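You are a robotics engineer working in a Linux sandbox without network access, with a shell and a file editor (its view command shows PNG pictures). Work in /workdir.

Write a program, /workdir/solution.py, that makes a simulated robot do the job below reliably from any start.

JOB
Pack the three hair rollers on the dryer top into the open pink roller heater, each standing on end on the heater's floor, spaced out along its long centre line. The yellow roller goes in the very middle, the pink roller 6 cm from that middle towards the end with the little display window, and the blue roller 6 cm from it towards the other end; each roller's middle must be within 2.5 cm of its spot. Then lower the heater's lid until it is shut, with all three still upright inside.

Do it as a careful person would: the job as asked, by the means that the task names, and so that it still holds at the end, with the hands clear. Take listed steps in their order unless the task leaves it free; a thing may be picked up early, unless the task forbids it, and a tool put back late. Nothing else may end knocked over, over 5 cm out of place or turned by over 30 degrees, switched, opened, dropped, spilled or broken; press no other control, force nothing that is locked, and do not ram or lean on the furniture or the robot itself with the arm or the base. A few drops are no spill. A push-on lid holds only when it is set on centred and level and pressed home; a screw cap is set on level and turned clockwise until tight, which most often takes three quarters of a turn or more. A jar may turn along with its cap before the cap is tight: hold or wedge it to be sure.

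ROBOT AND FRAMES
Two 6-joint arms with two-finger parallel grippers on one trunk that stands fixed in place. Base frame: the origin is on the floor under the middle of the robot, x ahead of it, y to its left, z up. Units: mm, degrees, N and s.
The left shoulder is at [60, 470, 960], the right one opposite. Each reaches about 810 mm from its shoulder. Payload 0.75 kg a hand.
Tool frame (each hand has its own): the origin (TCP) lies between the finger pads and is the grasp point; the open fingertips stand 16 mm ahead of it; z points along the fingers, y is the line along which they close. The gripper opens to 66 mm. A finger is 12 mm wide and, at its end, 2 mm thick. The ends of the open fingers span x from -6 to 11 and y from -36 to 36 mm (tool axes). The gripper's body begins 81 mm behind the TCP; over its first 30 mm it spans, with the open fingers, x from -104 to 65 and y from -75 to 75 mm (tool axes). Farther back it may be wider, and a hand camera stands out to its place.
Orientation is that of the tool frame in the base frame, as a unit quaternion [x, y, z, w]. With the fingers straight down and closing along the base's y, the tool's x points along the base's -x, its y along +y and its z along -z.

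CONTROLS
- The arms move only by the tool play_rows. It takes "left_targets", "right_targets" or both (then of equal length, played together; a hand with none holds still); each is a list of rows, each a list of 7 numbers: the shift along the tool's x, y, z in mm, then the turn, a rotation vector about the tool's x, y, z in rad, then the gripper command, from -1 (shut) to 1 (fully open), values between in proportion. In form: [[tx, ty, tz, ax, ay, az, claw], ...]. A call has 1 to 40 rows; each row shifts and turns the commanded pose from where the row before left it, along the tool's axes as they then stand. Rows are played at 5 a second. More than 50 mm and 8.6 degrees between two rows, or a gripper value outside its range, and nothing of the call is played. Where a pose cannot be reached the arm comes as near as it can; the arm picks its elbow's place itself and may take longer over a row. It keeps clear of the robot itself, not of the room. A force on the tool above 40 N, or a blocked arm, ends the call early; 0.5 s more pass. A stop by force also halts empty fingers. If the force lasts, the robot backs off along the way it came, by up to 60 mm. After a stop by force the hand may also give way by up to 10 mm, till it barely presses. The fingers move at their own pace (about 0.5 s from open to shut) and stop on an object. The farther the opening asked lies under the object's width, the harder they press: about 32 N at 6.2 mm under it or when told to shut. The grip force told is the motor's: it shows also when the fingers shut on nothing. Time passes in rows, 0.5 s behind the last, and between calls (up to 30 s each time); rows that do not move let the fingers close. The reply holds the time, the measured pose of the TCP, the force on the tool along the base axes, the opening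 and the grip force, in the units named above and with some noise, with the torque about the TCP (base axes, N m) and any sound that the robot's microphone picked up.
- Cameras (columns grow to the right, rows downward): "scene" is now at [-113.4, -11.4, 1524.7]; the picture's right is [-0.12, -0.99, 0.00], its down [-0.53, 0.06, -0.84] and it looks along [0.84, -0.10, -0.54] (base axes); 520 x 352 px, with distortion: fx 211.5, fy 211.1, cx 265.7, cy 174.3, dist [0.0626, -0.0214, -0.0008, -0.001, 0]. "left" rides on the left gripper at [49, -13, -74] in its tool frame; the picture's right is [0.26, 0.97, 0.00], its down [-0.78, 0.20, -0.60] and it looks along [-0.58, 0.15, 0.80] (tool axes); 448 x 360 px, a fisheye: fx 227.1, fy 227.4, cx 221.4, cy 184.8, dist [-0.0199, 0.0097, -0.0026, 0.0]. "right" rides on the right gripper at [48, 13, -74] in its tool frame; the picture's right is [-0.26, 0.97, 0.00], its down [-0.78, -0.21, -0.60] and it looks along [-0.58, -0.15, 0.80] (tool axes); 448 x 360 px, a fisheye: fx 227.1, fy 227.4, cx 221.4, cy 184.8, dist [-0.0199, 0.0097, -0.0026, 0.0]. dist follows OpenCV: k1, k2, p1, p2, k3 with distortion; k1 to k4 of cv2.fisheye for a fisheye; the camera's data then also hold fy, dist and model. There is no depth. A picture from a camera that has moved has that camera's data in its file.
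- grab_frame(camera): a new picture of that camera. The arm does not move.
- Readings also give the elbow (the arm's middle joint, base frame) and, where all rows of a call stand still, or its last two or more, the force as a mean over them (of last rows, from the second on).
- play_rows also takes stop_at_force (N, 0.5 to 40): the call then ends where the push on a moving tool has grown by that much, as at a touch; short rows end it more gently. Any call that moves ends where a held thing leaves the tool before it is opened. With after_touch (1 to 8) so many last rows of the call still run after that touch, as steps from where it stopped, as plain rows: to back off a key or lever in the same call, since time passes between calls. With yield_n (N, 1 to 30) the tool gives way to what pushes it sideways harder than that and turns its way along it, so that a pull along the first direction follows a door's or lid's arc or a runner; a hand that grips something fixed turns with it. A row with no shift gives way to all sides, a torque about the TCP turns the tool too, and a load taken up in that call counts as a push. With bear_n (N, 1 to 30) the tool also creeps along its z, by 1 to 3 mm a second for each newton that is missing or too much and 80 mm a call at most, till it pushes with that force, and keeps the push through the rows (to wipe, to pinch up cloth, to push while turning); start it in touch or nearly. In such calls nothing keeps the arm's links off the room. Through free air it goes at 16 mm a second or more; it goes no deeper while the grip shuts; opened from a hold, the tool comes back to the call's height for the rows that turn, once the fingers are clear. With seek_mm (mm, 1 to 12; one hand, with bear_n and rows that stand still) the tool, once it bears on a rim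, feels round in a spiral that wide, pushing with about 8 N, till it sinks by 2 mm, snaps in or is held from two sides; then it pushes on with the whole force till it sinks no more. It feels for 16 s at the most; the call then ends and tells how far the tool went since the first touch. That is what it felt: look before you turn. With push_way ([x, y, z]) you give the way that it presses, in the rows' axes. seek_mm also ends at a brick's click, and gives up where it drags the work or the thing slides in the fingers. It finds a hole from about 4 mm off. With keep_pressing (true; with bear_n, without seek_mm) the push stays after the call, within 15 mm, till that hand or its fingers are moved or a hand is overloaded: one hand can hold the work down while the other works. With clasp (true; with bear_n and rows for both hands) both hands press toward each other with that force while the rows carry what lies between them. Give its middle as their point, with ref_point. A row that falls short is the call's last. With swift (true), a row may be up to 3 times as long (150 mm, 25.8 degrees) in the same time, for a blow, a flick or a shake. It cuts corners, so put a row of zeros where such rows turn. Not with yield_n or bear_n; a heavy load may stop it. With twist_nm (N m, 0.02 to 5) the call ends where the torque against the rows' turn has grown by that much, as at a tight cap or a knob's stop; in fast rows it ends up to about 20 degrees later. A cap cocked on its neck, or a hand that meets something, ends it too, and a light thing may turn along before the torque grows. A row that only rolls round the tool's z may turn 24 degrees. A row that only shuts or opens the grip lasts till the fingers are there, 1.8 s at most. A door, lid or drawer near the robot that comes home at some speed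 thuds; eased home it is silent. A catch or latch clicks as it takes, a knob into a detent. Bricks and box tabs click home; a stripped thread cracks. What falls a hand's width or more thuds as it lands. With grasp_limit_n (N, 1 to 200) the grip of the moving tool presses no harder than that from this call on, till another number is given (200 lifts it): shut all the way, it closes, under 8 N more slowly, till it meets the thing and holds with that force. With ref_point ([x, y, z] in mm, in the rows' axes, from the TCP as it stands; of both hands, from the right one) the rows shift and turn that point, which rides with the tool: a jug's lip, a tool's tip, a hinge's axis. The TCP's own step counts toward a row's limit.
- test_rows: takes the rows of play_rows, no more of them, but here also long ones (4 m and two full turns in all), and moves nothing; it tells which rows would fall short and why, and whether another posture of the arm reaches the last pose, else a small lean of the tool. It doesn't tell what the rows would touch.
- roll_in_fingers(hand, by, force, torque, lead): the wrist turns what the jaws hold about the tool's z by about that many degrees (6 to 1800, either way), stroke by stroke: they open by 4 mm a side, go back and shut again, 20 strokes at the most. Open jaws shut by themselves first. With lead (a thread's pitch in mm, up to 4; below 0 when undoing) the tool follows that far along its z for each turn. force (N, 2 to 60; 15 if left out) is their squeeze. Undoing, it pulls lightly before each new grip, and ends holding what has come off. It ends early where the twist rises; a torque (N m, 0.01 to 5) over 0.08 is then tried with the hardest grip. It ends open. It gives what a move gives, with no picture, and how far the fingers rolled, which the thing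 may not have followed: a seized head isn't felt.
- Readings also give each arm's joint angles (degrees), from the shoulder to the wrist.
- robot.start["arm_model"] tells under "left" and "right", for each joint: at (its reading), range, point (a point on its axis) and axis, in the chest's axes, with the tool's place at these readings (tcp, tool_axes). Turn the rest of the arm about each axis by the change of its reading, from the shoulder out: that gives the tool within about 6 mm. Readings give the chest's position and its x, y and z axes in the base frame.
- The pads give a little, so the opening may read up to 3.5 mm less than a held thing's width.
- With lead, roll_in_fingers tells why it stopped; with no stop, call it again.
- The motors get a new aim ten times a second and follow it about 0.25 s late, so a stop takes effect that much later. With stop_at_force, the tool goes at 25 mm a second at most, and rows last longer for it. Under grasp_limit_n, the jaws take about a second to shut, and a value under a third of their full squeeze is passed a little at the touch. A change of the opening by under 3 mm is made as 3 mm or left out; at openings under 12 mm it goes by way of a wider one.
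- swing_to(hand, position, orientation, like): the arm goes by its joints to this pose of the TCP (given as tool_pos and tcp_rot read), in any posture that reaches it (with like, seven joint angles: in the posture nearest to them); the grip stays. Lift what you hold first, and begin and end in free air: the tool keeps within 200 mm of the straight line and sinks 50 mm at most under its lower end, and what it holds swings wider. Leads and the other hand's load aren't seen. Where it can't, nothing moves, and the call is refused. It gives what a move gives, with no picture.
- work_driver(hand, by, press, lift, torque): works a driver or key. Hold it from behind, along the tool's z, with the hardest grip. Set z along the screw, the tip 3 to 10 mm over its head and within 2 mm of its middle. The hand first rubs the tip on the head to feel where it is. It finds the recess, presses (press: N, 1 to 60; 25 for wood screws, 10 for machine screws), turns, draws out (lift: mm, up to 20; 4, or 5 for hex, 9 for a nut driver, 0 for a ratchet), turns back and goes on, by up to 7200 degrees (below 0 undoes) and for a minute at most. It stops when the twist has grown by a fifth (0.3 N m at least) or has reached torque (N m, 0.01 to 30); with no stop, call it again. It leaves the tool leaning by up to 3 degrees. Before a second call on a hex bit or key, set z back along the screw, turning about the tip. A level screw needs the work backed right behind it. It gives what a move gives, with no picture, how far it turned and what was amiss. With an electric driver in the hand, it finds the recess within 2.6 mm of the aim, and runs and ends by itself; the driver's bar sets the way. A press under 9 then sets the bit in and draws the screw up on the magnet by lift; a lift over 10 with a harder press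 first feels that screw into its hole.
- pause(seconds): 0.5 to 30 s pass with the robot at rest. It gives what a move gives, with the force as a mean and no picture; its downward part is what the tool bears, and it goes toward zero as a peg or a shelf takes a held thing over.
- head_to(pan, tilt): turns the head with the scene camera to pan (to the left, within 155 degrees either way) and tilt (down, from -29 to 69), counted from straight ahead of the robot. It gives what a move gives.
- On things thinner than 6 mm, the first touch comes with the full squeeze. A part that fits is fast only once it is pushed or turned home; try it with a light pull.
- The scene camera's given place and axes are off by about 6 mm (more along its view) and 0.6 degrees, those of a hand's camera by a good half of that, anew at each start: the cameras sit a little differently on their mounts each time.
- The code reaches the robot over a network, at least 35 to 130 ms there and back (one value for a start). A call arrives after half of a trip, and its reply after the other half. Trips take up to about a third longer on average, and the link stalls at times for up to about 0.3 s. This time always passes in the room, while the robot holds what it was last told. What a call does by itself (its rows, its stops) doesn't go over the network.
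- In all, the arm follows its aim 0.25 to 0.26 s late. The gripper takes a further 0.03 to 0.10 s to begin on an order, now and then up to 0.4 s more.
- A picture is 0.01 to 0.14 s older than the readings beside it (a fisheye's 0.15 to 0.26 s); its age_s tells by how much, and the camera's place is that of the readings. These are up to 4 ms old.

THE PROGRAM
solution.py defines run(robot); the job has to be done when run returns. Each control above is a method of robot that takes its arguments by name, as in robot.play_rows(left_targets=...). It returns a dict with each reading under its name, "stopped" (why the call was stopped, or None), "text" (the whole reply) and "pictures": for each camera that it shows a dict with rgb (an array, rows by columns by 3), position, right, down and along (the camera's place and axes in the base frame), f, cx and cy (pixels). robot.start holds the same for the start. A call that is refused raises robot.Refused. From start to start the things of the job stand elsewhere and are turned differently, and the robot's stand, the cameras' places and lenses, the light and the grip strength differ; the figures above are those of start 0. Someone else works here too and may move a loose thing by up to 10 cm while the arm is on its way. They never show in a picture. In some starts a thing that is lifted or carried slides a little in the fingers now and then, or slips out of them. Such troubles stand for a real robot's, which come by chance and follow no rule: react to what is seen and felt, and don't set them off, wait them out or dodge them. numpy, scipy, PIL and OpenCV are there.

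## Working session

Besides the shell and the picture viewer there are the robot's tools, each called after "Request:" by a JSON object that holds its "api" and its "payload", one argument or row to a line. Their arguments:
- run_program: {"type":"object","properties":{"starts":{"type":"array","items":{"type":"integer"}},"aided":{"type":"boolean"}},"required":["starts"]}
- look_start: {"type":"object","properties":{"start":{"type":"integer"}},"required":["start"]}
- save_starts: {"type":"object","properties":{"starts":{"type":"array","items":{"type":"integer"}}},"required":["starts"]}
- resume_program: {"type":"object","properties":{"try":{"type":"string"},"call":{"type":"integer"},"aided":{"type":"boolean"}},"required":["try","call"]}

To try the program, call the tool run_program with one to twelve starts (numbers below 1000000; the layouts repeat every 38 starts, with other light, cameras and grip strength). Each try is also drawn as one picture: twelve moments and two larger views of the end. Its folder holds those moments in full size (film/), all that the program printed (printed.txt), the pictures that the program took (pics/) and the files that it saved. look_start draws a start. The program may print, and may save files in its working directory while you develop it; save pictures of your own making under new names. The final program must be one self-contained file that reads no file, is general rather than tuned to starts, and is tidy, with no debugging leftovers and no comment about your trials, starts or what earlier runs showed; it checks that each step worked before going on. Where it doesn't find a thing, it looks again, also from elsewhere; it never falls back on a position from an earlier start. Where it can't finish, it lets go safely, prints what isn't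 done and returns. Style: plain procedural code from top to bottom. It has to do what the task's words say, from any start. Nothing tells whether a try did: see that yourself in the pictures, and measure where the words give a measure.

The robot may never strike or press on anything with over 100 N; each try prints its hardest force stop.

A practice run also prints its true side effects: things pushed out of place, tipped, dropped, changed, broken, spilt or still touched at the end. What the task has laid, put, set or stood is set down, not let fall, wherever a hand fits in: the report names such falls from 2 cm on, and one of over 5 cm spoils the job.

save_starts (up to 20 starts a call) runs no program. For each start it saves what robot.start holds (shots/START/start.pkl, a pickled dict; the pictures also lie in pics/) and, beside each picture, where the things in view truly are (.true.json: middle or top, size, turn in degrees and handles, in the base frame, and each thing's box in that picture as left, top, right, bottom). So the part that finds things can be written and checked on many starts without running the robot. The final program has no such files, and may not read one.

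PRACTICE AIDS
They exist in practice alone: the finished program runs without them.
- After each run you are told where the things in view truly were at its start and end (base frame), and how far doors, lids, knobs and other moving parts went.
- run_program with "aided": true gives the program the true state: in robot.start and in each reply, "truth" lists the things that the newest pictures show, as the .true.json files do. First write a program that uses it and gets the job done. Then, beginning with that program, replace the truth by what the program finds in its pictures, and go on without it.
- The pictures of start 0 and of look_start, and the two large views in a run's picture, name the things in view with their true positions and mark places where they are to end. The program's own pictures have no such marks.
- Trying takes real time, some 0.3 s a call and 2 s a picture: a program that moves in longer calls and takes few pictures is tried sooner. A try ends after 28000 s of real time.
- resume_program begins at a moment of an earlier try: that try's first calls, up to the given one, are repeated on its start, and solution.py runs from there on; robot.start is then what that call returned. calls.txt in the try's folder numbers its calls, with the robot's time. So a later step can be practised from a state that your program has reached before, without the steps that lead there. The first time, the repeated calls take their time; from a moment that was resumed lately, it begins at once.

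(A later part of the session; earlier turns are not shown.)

```bash
cd /workdir && ls src dev && wc -l src/* && cat src/a_const.py src/b_geom.py
```

```text
dev:
ba.py
base.py
brief.sh
build.py
ed.py
err.py
fing.py
fit.py
fric.py
geo.py
lib.py
loads.sh
masks.py
mont.py
p1.py
p20.py
p21.py
p22.py
probe.py
show.py
t1.py
t10.py
t11.py
t12.py
t13.py
t14.py
t15.py
t16.py
t2.py
t20.py
t21.py
t22.py
t23.py
t24.py
t25.py
t26.py
t27.py
t28.py
t29.py
t3.py
t30.py
t31.py
t4.py
t5.py
t6.py
t7.py
t8.py
t9.py
vis.py

src:
a_const.py
b_geom.py
c_vision.py
d_look.py
e_move.py
f_plan.py
g_steps.py
y_run.py
z_debug.py
   78 src/a_const.py
  155 src/b_geom.py
  305 src/c_vision.py
  247 src/d_look.py
  177 src/e_move.py
  201 src/f_plan.py
  373 src/g_steps.py
   26 src/y_run.py
   38 src/z_debug.py
 1600 total
"""Packs the three hair rollers into the roller heater and shuts its lid.

Places are in the heater's frame, in mm and degrees: the origin lies on the dryer top under the
middle of the tub, x points to the hinge, y to the end with the display and z up. Each arm finds
its own relation to that frame by fitting the heater's outline in the pictures of its hand camera.
"""
from functools import lru_cache
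from itertools import product

import cv2
import numpy as np
from scipy.ndimage import map_coordinates
from scipy.optimize import least_squares

X, Y, Z = np.eye(3)

# The arms. Joints: waist, shoulder, elbow, forearm roll, wrist pitch, wrist roll.
SHOULDERS = {"left": np.array([60.0, 470.0, 960.0]), "right": np.array([60.0, -470.0, 960.0])}
UPPER_ARM, FOREARM, WRIST_TO_TCP, ELBOW_OFFSET, LINK_RADIUS = 305.94, 300.0, 200.0, 11.31, 42.0
JOINT_LOW = np.array([-100.0, -60.0, 16.0, -168.0, 18.0, -170.0])
JOINT_HIGH = np.array([100.0, 79.0, 150.0, 168.0, 122.0, 170.0])
STRETCHED_ELBOW = 38.0
# How far a joint's command leads its reading: six sags, then six frictions. Their doubt and their
# drift go on with six numbers for the shift and turn of the commanded pose itself.
LEAD = np.array([0, -1.4, -0.3, 0, -0.06, 0, 0.12, 1.1, 0.31, 0.11, 0.15, 0.12])
LEAD_DOUBT = np.array([0.05, 0.1, 0.15, 0.1, 0.1, 0.05, 0.03, 0.15, 0.08, 0.03, 0.04, 0.03, 1, 1, 1, 0.15, 0.15, 0.15])
LEAD_DRIFT = np.array([9, 36, 18, 18, 18, 18, 0, 39, 12, 0, 0, 0, 115, 115, 115, 12, 12, 12]) / 1000
# An arm's calibration: joint offsets, the hand's offset, the heater's place and its yaw.
CALIBRATION_DOUBT = np.array([1, 1, 1, 3, 3, 3, 2.5, 2.5, 2.5, 12, 12, 6, 2.5])
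CALIBRATION_DRIFT = np.array([0.1, 0.15, 0.15, 0.4, 0.4, 0.4, 0.3, 0.3, 0.3, 0.5, 0.5, 0.5, 0.05])
CALIBRATION_JOLT = np.array([0, 0, 0, 0, 0, 0, 0, 0, 0, 12, 12, 0, 4])
# Sections of a finger: z, lowest x, highest x and thickness, in the tool's axes.
FINGER = np.array([[16, -4, 9, 2.5], [-26, -17, 20, 20.5], [-42, -25, 25, 26], [-50, -28, 27, 27],
                   [-58, -23, 23, 28], [-76, -22, 22, 28]])
HAND_BLOCKS = [((-24, -75, -105), (24, 75, -78)), ((24, -26, -90), (65, 26, -66)),
               ((-104, -21, -135), (-24, 21, -90))]

# The heater. The lid's parts are in its own axes: out from the hinge, along the hinge, upward.
DRYER_HEIGHT = 915.0
TUB = ((-55.3, -100, 5.6), (55.3, 100, 89))
LEDGE = ((-95.3, -100, 4), (-50, 100, 36.6))
LID_PLATE = ((0.4, -99.7, -1.7), (110, 99.7, 2.8))
LID_TAB = ((105, -29.1, -3.2), (126.2, 29.1, 3.8))
HINGE = np.array([55.0, 0.0, 94.0])
DISPLAY, DISPLAY_HALF = np.array([-76.4, 60.0, 37.3]), (8.9, 25.9)
BUTTON, BUTTON_RADIUS = np.array([-76.0, -75.0, 37.8]), 13.2
TUB_FLOOR = 16.0
LID_OPEN, LID_LIFTED, LID_LOWERED, LID_SHUT = 100, 30, 9, 3
# Boxes that the arms keep out of: the tub's four walls, its floor and the ledge with its button;
HEATER_PARTS = np.array([
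    [(-55, -96, 0), (-50, 96, 89)], [(50, -96, 0), (55, 96, 89)],
    [(-51, -100, 0), (51, -95, 89)], [(-51, 95, 0), (51, 100, 89)],
    [(-55, -100, 0), (55, 100, TUB_FLOOR)], [(-96, -100, 0), (-50, 100, 44)]], float)
# the dryer, its panel, the side wall, the cabinets, the lip balm and the cord.
ROOM_PARTS = np.array([
    [(-220, -900, -500), (900, 900, 0)], [(330, -900, 0), (900, 900, 900)],
    [(-260, -900, 0), (900, -585, 900)], [(50, -900, 470), (900, 900, 900)],
    [(100, 170, 0), (120, 190, 68)], [(215, -200, 0), (300, -60, 30)]], float)
WORKSPACE = ((-220, -470, 0), (340, 400, 90))
# Where a standing roller's foot may not show: in the tub's dark depth and behind the cord.
SHADES = [((-50, -95, 0), (50, 95, 55)), ((55, -200, 0), (300, 30, 14))]

# The rollers. A tint is (red - green, blue - green) over the brightest channel; each roller's has
# a spread, and weights that give 1 on the roller and about 0 on the dryer and the heater.
ROLLER_RADIUS, ROLLER_LENGTH, SPOT_TOLERANCE = 15.7, 60.0, 21.0
SPOTS = {"pink": np.array([0.0, 60.0]), "blue": np.array([0.0, -60.0]), "yellow": np.zeros(2)}
TINTS = {"pink": ((0.28, 0.08), 0.14, (2.2, 5.6)), "blue": ((-0.24, 0.34), 0.2, (-1.3, 2.0)),
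         "yellow": ((0.12, -0.56), 0.25, (-0.3, -1.85))}
# A roller is held with this point of the pads on its axis, a little under its top. Only a hand that
# leans little fits into the tub; one that leans more grips deeper, and is followed by a regrasp.
GRIP_POINT, GRIP_FORCE = np.array([2.5, 0.0, 4.0]), 20.0
GRIP_DEPTHS = {lean: 7.0 if lean <= 40 else 11.0 for lean in range(20, 76, 5)}
TUB_LEANS = range(20, 41, 5)
PICK_GAP, RELEASE_GAP, AMPLE_ROOM = 50, 39, 7.5
# Openings for coming in on a roller, each with the most that its room can count for.
PICK_GAPS = ((PICK_GAP, 16.0), (41, 5.0), (37, 2.5))
# The lid is led by fingers astride its side edge, this far out from the hinge and in from the edge.
FINGERTIP, LID_HOLD, LID_INSET, LID_GAP = np.array([2.5, 0.0, 16.0]), 90.0, 14.0, 13


# ---------------------------------------------------------------- geometry and kinematics

def unit(v):
    return v / (np.linalg.norm(v, axis=-1, keepdims=True) + 1e-12)


def spin(axis, angle):
    return cv2.Rodrigues(np.radians(angle) * np.asarray(axis, float))[0]


def rotation_vector(rotation):
    return cv2.Rodrigues(np.ascontiguousarray(rotation))[0].ravel()


def angle_between(a, b):
    return np.degrees(np.arctan2(np.linalg.norm(np.cross(a, b)), a @ b))


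def swing(a, b):
    """The smallest rotation that takes direction a to direction b."""
    return spin(unit(np.cross(a, b)), angle_between(a, b))


def aim(heading, lean):
    """Tool axes with the fingers leaning from straight down towards a heading."""
    return spin(Z, heading) @ spin(Y, 180 - lean)


def forward(hand, q):
    """The TCP, the tool's axes and the elbow in the base frame."""
    upper = spin(Z, q[0]) @ spin(Y, q[1])
    fore = upper @ spin(Y, q[2])
    tool = fore @ spin(Z, q[3]) @ spin(Y, q[4]) @ spin(Z, q[5])
    elbow = SHOULDERS[hand] + UPPER_ARM * upper[:, 2]
    return elbow + FOREARM * fore[:, 2] + WRIST_TO_TCP * tool[:, 2], tool, elbow


def jacobian(hand, q):
    """How the tool shifts and turns with each joint."""
    tcp, tool, _ = forward(hand, q)
    poses = [forward(hand, q + step)[:2] for step in 0.01 * np.eye(6)]
    return np.array([np.r_[at - tcp, np.degrees(rotation_vector(axes @ tool.T))] for at, axes in poses]).T / 0.01


def inverse(hand, tcp, tool):
    wrist = tcp - WRIST_TO_TCP * tool[:, 2] - SHOULDERS[hand]
    cosine = (wrist @ wrist - UPPER_ARM ** 2 - FOREARM ** 2) / (2 * UPPER_ARM * FOREARM)
    bend = np.arccos(np.clip(cosine, -1, 1))
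    lift = (np.arctan2(np.hypot(wrist[0], wrist[1]), wrist[2])
            - np.arctan2(FOREARM * np.sin(bend), UPPER_ARM + FOREARM * np.cos(bend)))
    q = np.degrees([np.arctan2(wrist[1], wrist[0]), lift, bend])
    m = (spin(Z, q[0]) @ spin(Y, q[1] + q[2])).T @ tool
    return np.r_[q, np.degrees([np.arctan2(m[1, 2], m[0, 2]), np.arccos(np.clip(m[2, 2], -1, 1)),
                                np.arctan2(m[2, 1], -m[2, 0])])]


def true_pose(arm, q, calibration=None):
    """Where the TCP, the tool's axes and the elbow really are, in the heater's frame."""
    c = arm["calibration"] if calibration is None else calibration
    tcp, tool, elbow = forward(arm["hand"], q + c[:6])
    back = spin(Z, -c[12])
    return back @ (tcp + tool @ c[6:9] - c[9:12]), back @ tool, back @ (elbow - c[9:12])


def joints_for(arm, tcp, tool, give=0):
    """Joint readings that put the tool at a pose, or None. It may tilt by `give` to reach it."""
    c = arm["calibration"]
    turn = spin(Z, c[12])
    tcp, tool = turn @ tcp + c[9:12], turn @ tool
    outward = unit(np.cross(tool[:, 2], tcp - SHOULDERS[arm["hand"]]))
    for tilt in range(give + 1):
        tilted = spin(outward, tilt) @ tool
        q = inverse(arm["hand"], tcp - tilted @ c[6:9], tilted) - c[:6]
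        if np.all(q >= JOINT_LOW) and np.all(q <= JOINT_HIGH):
            return q
    return None


def lid_axes(angle):
    return spin(Y, angle) * [-1, 1, 1]


def heater_boxes(lid):
    """Origin, axes and corners of the tub, the ledge, the lid's plate and its tab."""
    frames = [(np.zeros(3), np.eye(3))] * 2 + [(HINGE, lid_axes(lid))] * 2
    return [(*frame, *np.array(box, float)) for frame, box in zip(frames, (TUB, LEDGE, LID_PLATE, LID_TAB))]


def roller_rims(centre, axis, count=36):
    angles = np.linspace(0, 2 * np.pi, count, endpoint=False)
    ring = ROLLER_RADIUS * np.c_[np.cos(angles), np.sin(angles), np.zeros(count)]
    rims = np.r_[ring + Z * ROLLER_LENGTH / 2, ring - Z * ROLLER_LENGTH / 2]
    return centre + rims @ swing(Z, axis).T


def rectangle(x0, x1, y0, y1, z, pitch):
    xs, ys = (np.linspace(a, b, int((b - a) / pitch) + 2) for a, b in ((x0, x1), (y0, y1)))
    return [(x, y, z) for x in xs for y in (y0, y1)] + [(x, y, z) for x in (x0, x1) for y in ys[1:-1]]


@lru_cache(maxsize=None)
def finger_points(gap):
    """Points on the finger on the tool's +y side."""
    points = []
    for z in np.r_[16:-40:-4, -40:-77:-9]:
        x0, x1, thickness = (np.interp(-z, -FINGER[:, 0], FINGER[:, k]) for k in (1, 2, 3))
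        points += rectangle(x0, x1, gap / 2, gap / 2 + thickness, z, 9)
    return np.array(points)


@lru_cache(maxsize=None)
def hand_points(gap):
    blocks = [point for low, high in HAND_BLOCKS for z in np.linspace(low[2], high[2], 3)
              for point in rectangle(low[0], high[0], low[1], high[1], z, 11)]
    return np.r_[finger_points(gap), finger_points(gap) * [1, -1, 1], blocks]


def box_distance(points, low, high):
    outside = np.moveaxis(np.maximum(low - points, points - high), -1, 0).copy()
    return np.sqrt((np.maximum(outside, 0) ** 2).sum(0)) + np.minimum(outside.max(0), 0)


def obstacles(job, but=None):
    """The boxes (as origins, axes, low and high corners) and the rollers to keep clear of."""
    boxes = [(np.zeros(3), np.eye(3), *box) for box in HEATER_PARTS] + heater_boxes(job["lid"])[2:]
    boxes += [(*job["room"], *box) for box in ROOM_PARTS]
    return ([np.array(column) for column in zip(*boxes)],
            [roller for colour, roller in job["rollers"].items() if colour != but])


def obstacle_distance(points, things):
    """How far each point is from the nearest of these things."""
    (origins, axes, lows, highs), rollers = things
    distances = list(box_distance((points - origins[:, None]) @ axes, lows[:, None], highs[:, None]))
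    half = np.array([ROLLER_RADIUS, ROLLER_LENGTH / 2])
    for centre, axis in rollers:
        along = (points - centre) @ axis
        across = np.linalg.norm(points - centre - along[:, None] * axis, axis=1)
        distances.append(box_distance(np.c_[across, along], -half, half))
    return np.min(distances, axis=0)


def clearance(arm, q, gap, things, load=None):
    """The room left around the hand, its load and the forearm in a posture."""
    tcp, tool, elbow = true_pose(arm, q)
    points = hand_points(round(gap))
    if load is not None:
        points = np.r_[points, roller_rims(*load, 12)]
    wrist = tcp - WRIST_TO_TCP * tool[:, 2]
    links = np.r_[np.linspace(tcp - 130 * tool[:, 2], wrist, 4), np.linspace(wrist, elbow, 12)]
    distances = obstacle_distance(np.r_[links, tcp + points @ tool.T], things)
    distances[:len(links)] -= LINK_RADIUS
    return distances.min()
```

```bash
cd /workdir && cat src/c_vision.py
```

```text
# ---------------------------------------------------------------- pictures

def view_of(picture):
    """A camera: its lens, its place and, as columns, the picture's right, down and along."""
    axes = np.array([picture["right"], picture["down"], picture["along"]], float).T
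    return {"lens": picture, "at": np.array(picture["position"], float), "axes": axes}


def placed(view, origin, axes):
    """The same camera when the frame it is given in stands at origin with these axes."""
    return {"lens": view["lens"], "at": origin + axes @ view["at"], "axes": axes @ view["axes"]}


def project(view, points):
    lens, k = view["lens"], view["lens"]["dist"]
    c = (points - view["at"]) @ view["axes"]
    if lens["model"] == "fisheye":
        radius = np.hypot(c[:, 0], c[:, 1]) + 1e-9
        t = np.arctan2(radius, c[:, 2])
        flat = c[:, :2] * (t * np.polyval([k[3], k[2], k[1], k[0], 1], t * t) / radius)[:, None]
    else:
        a, b = np.clip(c[:, :2] / np.maximum(c[:, 2:], 1e-6), -1.6, 1.6).T
        r2 = a * a + b * b
        scale = np.polyval([k[4], k[1], k[0], 1], r2)
        flat = np.c_[a * scale + 2 * k[2] * a * b + k[3] * (r2 + 2 * a * a),
                     b * scale + k[2] * (r2 + 2 * b * b) + 2 * k[3] * a * b]
    return flat * [lens["f"], lens["fy"]] + [lens["cx"], lens["cy"]]


def pixel_rays(view):
    """The direction in which each pixel looks."""
    lens, k = view["lens"], view["lens"]["dist"]
    rows, columns = np.indices(lens["rgb"].shape[:2])
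    x, y = (columns - lens["cx"]) / lens["f"], (rows - lens["cy"]) / lens["fy"]
    if lens["model"] == "fisheye":
        t = radius = np.hypot(x, y) + 1e-9
        for _ in range(5):
            t = radius / np.polyval([k[3], k[2], k[1], k[0], 1], t * t)
        rays = np.dstack([x * np.sin(t) / radius, y * np.sin(t) / radius, np.cos(t)])
    else:
        a, b = x, y
        for _ in range(6):
            r2 = a * a + b * b
            scale = np.polyval([k[4], k[1], k[0], 1], r2)
            a, b = ((x - 2 * k[2] * a * b - k[3] * (r2 + 2 * a * a)) / scale,
                    (y - k[2] * (r2 + 2 * b * b) - 2 * k[3] * a * b) / scale)
        rays = unit(np.dstack([a, b, np.ones_like(a)]))
    return rays @ view["axes"].T


def at_height(eye, rays, z):
    return eye + rays * ((z - eye[2]) / np.minimum(rays[..., 2:], -1e-3))


def ray_hits(eye, rays, box):
    """In lengths of each ray, how far it goes before it enters the box (inf if never)."""
    origin, axes, low, high = box
    start, way = (eye - origin) @ axes, rays @ axes + 1e-12
    a, b = (low - start) / way, (high - start) / way
    enter, leave = np.minimum(a, b).max(-1), np.maximum(a, b).min(-1)
    return np.where((enter < leave) & (leave > 0), enter, np.inf)


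def sample(image, pixels):
    return map_coordinates(image, [pixels[..., 1], pixels[..., 0]], output=float, order=1)


def blur(image, sigma):
    return cv2.GaussianBlur(image.astype(np.float32), (0, 0), sigma)


def grow(mask, size):
    return cv2.dilate(mask.astype(np.uint8), np.ones((size, size), np.uint8)) > 0


def white_of(pixels):
    """The commonest colour among bright pixels, or None if there are too few."""
    pixels = pixels[(pixels.max(1) < 250) & (pixels.min(1) > 70)].astype(float)
    if len(pixels) < 2000:
        return None
    chroma = np.log(pixels[:, [0, 2]] / pixels[:, [1]])
    mode = np.median(chroma, axis=0)
    for width in (0.1, 0.06, 0.04, 0.04):
        mode = np.average(chroma, 0, np.exp(-((chroma - mode) ** 2).sum(1) / (2 * width ** 2)) + 1e-12)
    return np.exp([mode[0], 0, mode[1]])


def tint_of(image):
    return (image[..., [0, 2]] - image[..., [1]]) / (image.max(2, keepdims=True) + 3)


def tint_masks(image):
    """For each roller the pixels of its colour, out to where its tint has fallen by half."""
    smooth, masks = blur(image, 0.9), {}
    tint, top = tint_of(smooth), smooth.max(2)
    for colour, (typical, spread, weights) in TINTS.items():
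        strength = tint @ weights
        core = (np.linalg.norm(tint - typical, axis=2) < spread) & (strength > 0.62) & (top > 30)
        core = cv2.morphologyEx(core.astype(np.uint8), cv2.MORPH_OPEN, np.ones((3, 3), np.uint8))
        vivid = strength * top * (grow(core, 5) & (strength > 0.52))
        inner = vivid > np.maximum(0.5 * cv2.dilate(vivid, np.ones((9, 9), np.uint8)), 32)
        masks[colour] = (vivid > 0) & ~grow(~grow(inner, 7), 7)
    return masks


def pinkness(image):
    return np.clip(image @ [1, -1.5, 0.5] / (blur(image[..., 1], 4) + 15), -0.08, 0.35)


def blobs(mask, least):
    """The mask's largest patches."""
    count, labels, stats, _ = cv2.connectedComponentsWithStats(grow(mask, 3).astype(np.uint8))
    order = sorted(range(1, count), key=lambda k: -stats[k, cv2.CC_STAT_AREA])
    return [patch for patch in (mask & (labels == k) for k in order[:3]) if patch.sum() >= least]


def finger_mask(camera, gap):
    mask = np.zeros(camera["lens"]["rgb"].shape[:2], np.uint8)
    for side in (-1, 1):
        pixels = project(camera, finger_points(round(gap)) * [1, side, 1])
        cv2.fillConvexPoly(mask, cv2.convexHull(pixels.round().astype(np.int32)), 1)
    return mask > 0


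@lru_cache(maxsize=None)
def heater_edges(lid):
    """Rows along the heater's edges: point, direction, both faces' normals, rounding, box."""
    rows = []
    for index, (origin, axes, low, high) in enumerate(heater_boxes(lid)):
        for k, a, b in product(range(3), (-1, 1), (-1, 1)):
            i, j = [other for other in range(3) if other != k]
            rounding = (10.6 if k == 2 else 2.3 if b > 0 else 3.8, 6.4, 1.0, 1.0)[index]
            for along in np.arange(low[k] + 7, high[k] - 6, 7.0):
                point = np.zeros(3)
                point[k] = along
                point[i] = (high if a > 0 else low)[i] - a * rounding
                point[j] = (high if b > 0 else low)[j] - b * rounding
                rows.append(np.r_[origin + axes @ point, axes[:, k], a * axes[:, i], b * axes[:, j], rounding, index])
    for (along, across, k), side in product(((X, Y, 0), (Y, X, 1)), (-1, 1)):
        for step in np.arange(3 - DISPLAY_HALF[k], DISPLAY_HALF[k] - 2, 5.8):
            point = DISPLAY + step * along + side * DISPLAY_HALF[1 - k] * across
            rows.append(np.r_[point, along, -side * across, -side * across, 0, -1])
    for angle in range(0, 360, 24):
        outward, along, _ = spin(Z, angle).T
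        rows.append(np.r_[BUTTON + BUTTON_RADIUS * outward, along, -outward, -outward, 0, -1])
    return np.array(rows)


def heater_outline(view, lid):
    """Points where pink meets something else in this view, with their tangents and outward ways."""
    edges, eye = heater_edges(lid), view["at"]
    points, tangents, first, second = (edges[:, k:k + 3] for k in (0, 3, 6, 9))
    rounding, owner = edges[:, 12:13], edges[:, 13]
    sight = unit(points - eye)
    outward = unit(np.cross(tangents, sight))
    outward *= np.sign((outward * (first + second)).sum(1, keepdims=True))
    points = points + rounding * outward
    shown = np.where(owner >= 0, (sight * first).sum(1) * (sight * second).sum(1) < 0, sight[:, 2] < -0.3)
    beside = points + outward * 4 * np.linalg.norm(points - eye, axis=1, keepdims=True) / view["lens"]["f"]
    for index, box in enumerate(heater_boxes(lid)):
        unhidden = ray_hits(eye, points - eye, box) > 0.97
        against_room = np.isinf(ray_hits(eye, beside - eye, box))
        shown &= np.where(owner >= 0, (owner == index) | (unhidden & against_room), unhidden | (index == 1))
    return points[shown], tangents[shown], outward[shown]


def finger_outline(view, gap):
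    """The same for the two straight edges of each finger that stand against the room."""
    points, tangents, outward = [], [], []
    for side, (tip, root) in product((-1, 1), (((8, 3.3, 14), (16, 20.5, -26)), ((-2.7, 0.3, 14), (-16.9, 4.2, -26)))):
        tip, root, core = (np.array([tip, root, (-2, 10, -20)]) + Y * gap / 2) * [1, side, 1]
        normal = unit(np.cross(root - tip, tip - view["at"]))
        points += list(np.linspace(tip, root, 13)[1:])
        tangents += [unit(root - tip)] * 12
        outward += [normal * np.sign(normal @ (tip - core))] * 12
    return np.array(points), np.array(tangents), np.array(outward)


def outline_pixels(view, outline, usable):
    """The outline's points that fall on usable pixels, those pixels and their outward normals."""
    points, tangents, outward = outline
    pixels = project(view, points)
    normals = unit((project(view, points + tangents) - pixels)[:, ::-1] * [-1, 1])
    normals *= np.sign((normals * (project(view, points + outward) - pixels)).sum(1, keepdims=True))
    keep = sample(usable, pixels) > 0.9
    return points[keep], pixels[keep], normals[keep]


def nearest_edges(image, usable, pixels, normals, reach):
    """Along each normal, the place where the image falls most steeply, and how clear that is."""
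    steps = np.arange(-reach - 1, reach + 1.01, 0.5)
    line = pixels[:, None] + normals[:, None] * steps[:, None]
    sideways = (normals[:, ::-1] * [-2, 2])[:, None]
    profile = sum(sample(image, line + k * sideways) for k in (-1, 0, 1)) / 3
    known = sample(usable, line) > 0.9
    fall = (profile[:, :-4] - profile[:, 4:]) * (known[:, :-4] & known[:, 4:])
    steps = steps[2:-2]
    best = np.clip(np.argmax(fall * np.exp(-0.5 * (steps / reach) ** 2), axis=1), 1, len(steps) - 2)
    a, b, c = (fall[np.arange(len(best)), best + k] for k in (-1, 0, 1))
    shift = steps[best] + 0.5 * np.clip(0.5 * (a - c) / np.minimum(a - 2 * b + c, -1e-6), -1, 1)
    return pixels + normals * shift[:, None], np.clip((b - 0.015) / 0.05, 0, 1)


def pixel_slopes(view_at, state, points):
    """How the points' pixels change with each number of the state."""
    here = project(view_at(state), points)
    return np.stack([(project(view_at(state + step), points) - here) / 0.01
                     for step in 0.01 * np.eye(len(state))], axis=-1)


def rough_fit(image, usable, view_at, outline_of, state, doubt):
    """Searches the ways in which the state is most in doubt for the best match of the outline."""
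    view = view_at(state)
    points, pixels, normals = outline_pixels(view, outline_of(view), usable)
    root = np.linalg.cholesky(doubt)
    slopes = pixel_slopes(view_at, state, points) @ root
    _, sizes, ways = np.linalg.svd(slopes.reshape(-1, len(state)), full_matrices=False)
    counts = np.minimum(np.round(0.7 * sizes / np.sqrt(len(points))), 14)[:4].astype(int)
    counts[2:] = np.minimum(counts[2:], 3)
    grid = np.array(list(product(*[np.arange(-n, n + 1) * 2.5 / (n + 0.5) for n in counts])))
    tries = grid @ ways[:len(counts)]
    smooth = blur(image * usable, 2.5) / (blur(usable, 2.5) + 1e-3)
    down, right = np.gradient(smooth) * usable
    moved = pixels + np.einsum("pij,tj->tpi", slopes, tries)
    falls = -(sample(right, moved) * normals[:, 0] + sample(down, moved) * normals[:, 1])
    best = np.argmax(np.clip(falls, -0.01, 0.025).mean(1) - 0.0002 * (grid ** 2).sum(1))
    return state + root @ tries[best], smooth


def fit_outline(image, usable, view_at, outline_of, state, doubt):
    """Refines a state till its outline lies on the image's edges.

    Returns the state, its covariance, how many points lie on an edge and how many are in view.
    """
    usable = usable.astype(np.float32)
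    if len(outline_pixels(view_at(state), outline_of(view_at(state)), usable)[0]) < 20:
        return state, doubt, 0, 0
    fitted, smooth = rough_fit(image, usable, view_at, outline_of, state, doubt)
    sharp, prior = blur(image, 0.8), np.linalg.inv(doubt)
    for reach, spread in ((12, 5), (9, 3.5), (7, 2.5), (5, 1.8), (4, 1.3), (3, 1), (3, 0.8)):
        view = view_at(fitted)
        points, pixels, normals = outline_pixels(view, outline_of(view), usable)
        if len(points) < 12:
            return state, doubt, 0, 0
        targets, weights = nearest_edges(smooth if reach > 8 else sharp, usable, pixels, normals, reach)
        slopes = np.einsum("pij,pi->pj", pixel_slopes(view_at, fitted, points), normals)
        for _ in range(3):
            misses = ((project(view_at(fitted), points) - targets) * normals).sum(1)
            trust = weights / (1 + (misses / spread) ** 2) ** 2 / (2 * spread) ** 2
            covariance = np.linalg.inv(prior + slopes.T @ (slopes * trust[:, None]))
            fitted = fitted - covariance @ (slopes.T @ (trust * misses) + prior @ (fitted - state))
    return fitted, covariance, int(((weights > 0.3) & (np.abs(misses) < 1.5)).sum()), len(points)


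def fit_lid(image, usable, view, sigma):
    """The lid's angle at which the heater's outline lies best on the image's edges."""
    usable = usable.astype(np.float32)
    down, right = np.gradient(blur(image * usable, sigma) / (blur(usable, sigma) + 1e-3)) * usable

    def match(angle):
        _, pixels, normals = outline_pixels(view, heater_outline(view, angle), usable)
        falls = -sigma * (sample(right, pixels) * normals[:, 0] + sample(down, pixels) * normals[:, 1])
        return (np.clip(falls, 0, 0.04) - 0.015).sum()

    note("  lid scan", *["%d:%.2f" % (a, match(a)) for a in (0, 2, 4, 6, 8, 10, 12, 15, 20, 40, 70, 100)])  #DBG
    return max(range(LID_OPEN + 3), key=match)


def fit_roller(view, rays, hidden, screens, centre, axis, doubt):
    """Fits a roller's hull to the rays of a patch's border, starting from a centre and an axis.

    doubt holds the freedom of the centre and of the axis' turn along each of the frame's axes. Where
    the hull is hidden or behind one of the screens, the patch only has to stay inside it. Returns
    the roller, the miss in pixels, the share of the outline that was seen and the centre's doubt.
    """
    eye, focal, doubt = view["at"], view["lens"]["f"], np.array(doubt, float)
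    frame = swing(Z, unit(rays.mean(0)))
    angles = np.linspace(0, 2 * np.pi, 32, endpoint=False)
    ways = np.array([np.cos(angles), np.sin(angles)])

    def extents(directions):
        local = directions @ frame
        return focal * local[:, :2] / np.maximum(local[:, 2:], 1e-3) @ ways

    def roller(change):
        return centre + change[:3] * doubt[:3], spin(change[3:] * doubt[3:], 1) @ axis

    def misses(change):
        beyond = extents(roller_rims(*roller(change)) - eye).max(0) - measured
        return np.where(seen, beyond, np.minimum(beyond, 0))

    measured, change = extents(rays).max(0) + 0.3, np.zeros(6)
    for spread in (3.0, 1.0, 0.7):
        rims = roller_rims(*roller(change))
        corners = rims[extents(rims - eye).argmax(0)]
        seen = sample(1.0 - hidden, project(view, corners)) > 0.9
        for box in screens:
            seen &= ray_hits(eye, corners - eye, box) > 1
        fit = least_squares(lambda c: np.r_[np.arcsinh(misses(c) / spread), c], change, method="lm", max_nfev=150)
        change = fit.x
    miss = np.sqrt((misses(change) @ misses(change) + change @ change) / max(seen.sum(), 1))
    vague = np.sqrt(np.diag(np.linalg.inv(fit.jac.T @ fit.jac))[:3] @ doubt[:3] ** 2)
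    return roller(change), miss, seen.mean(), vague
```

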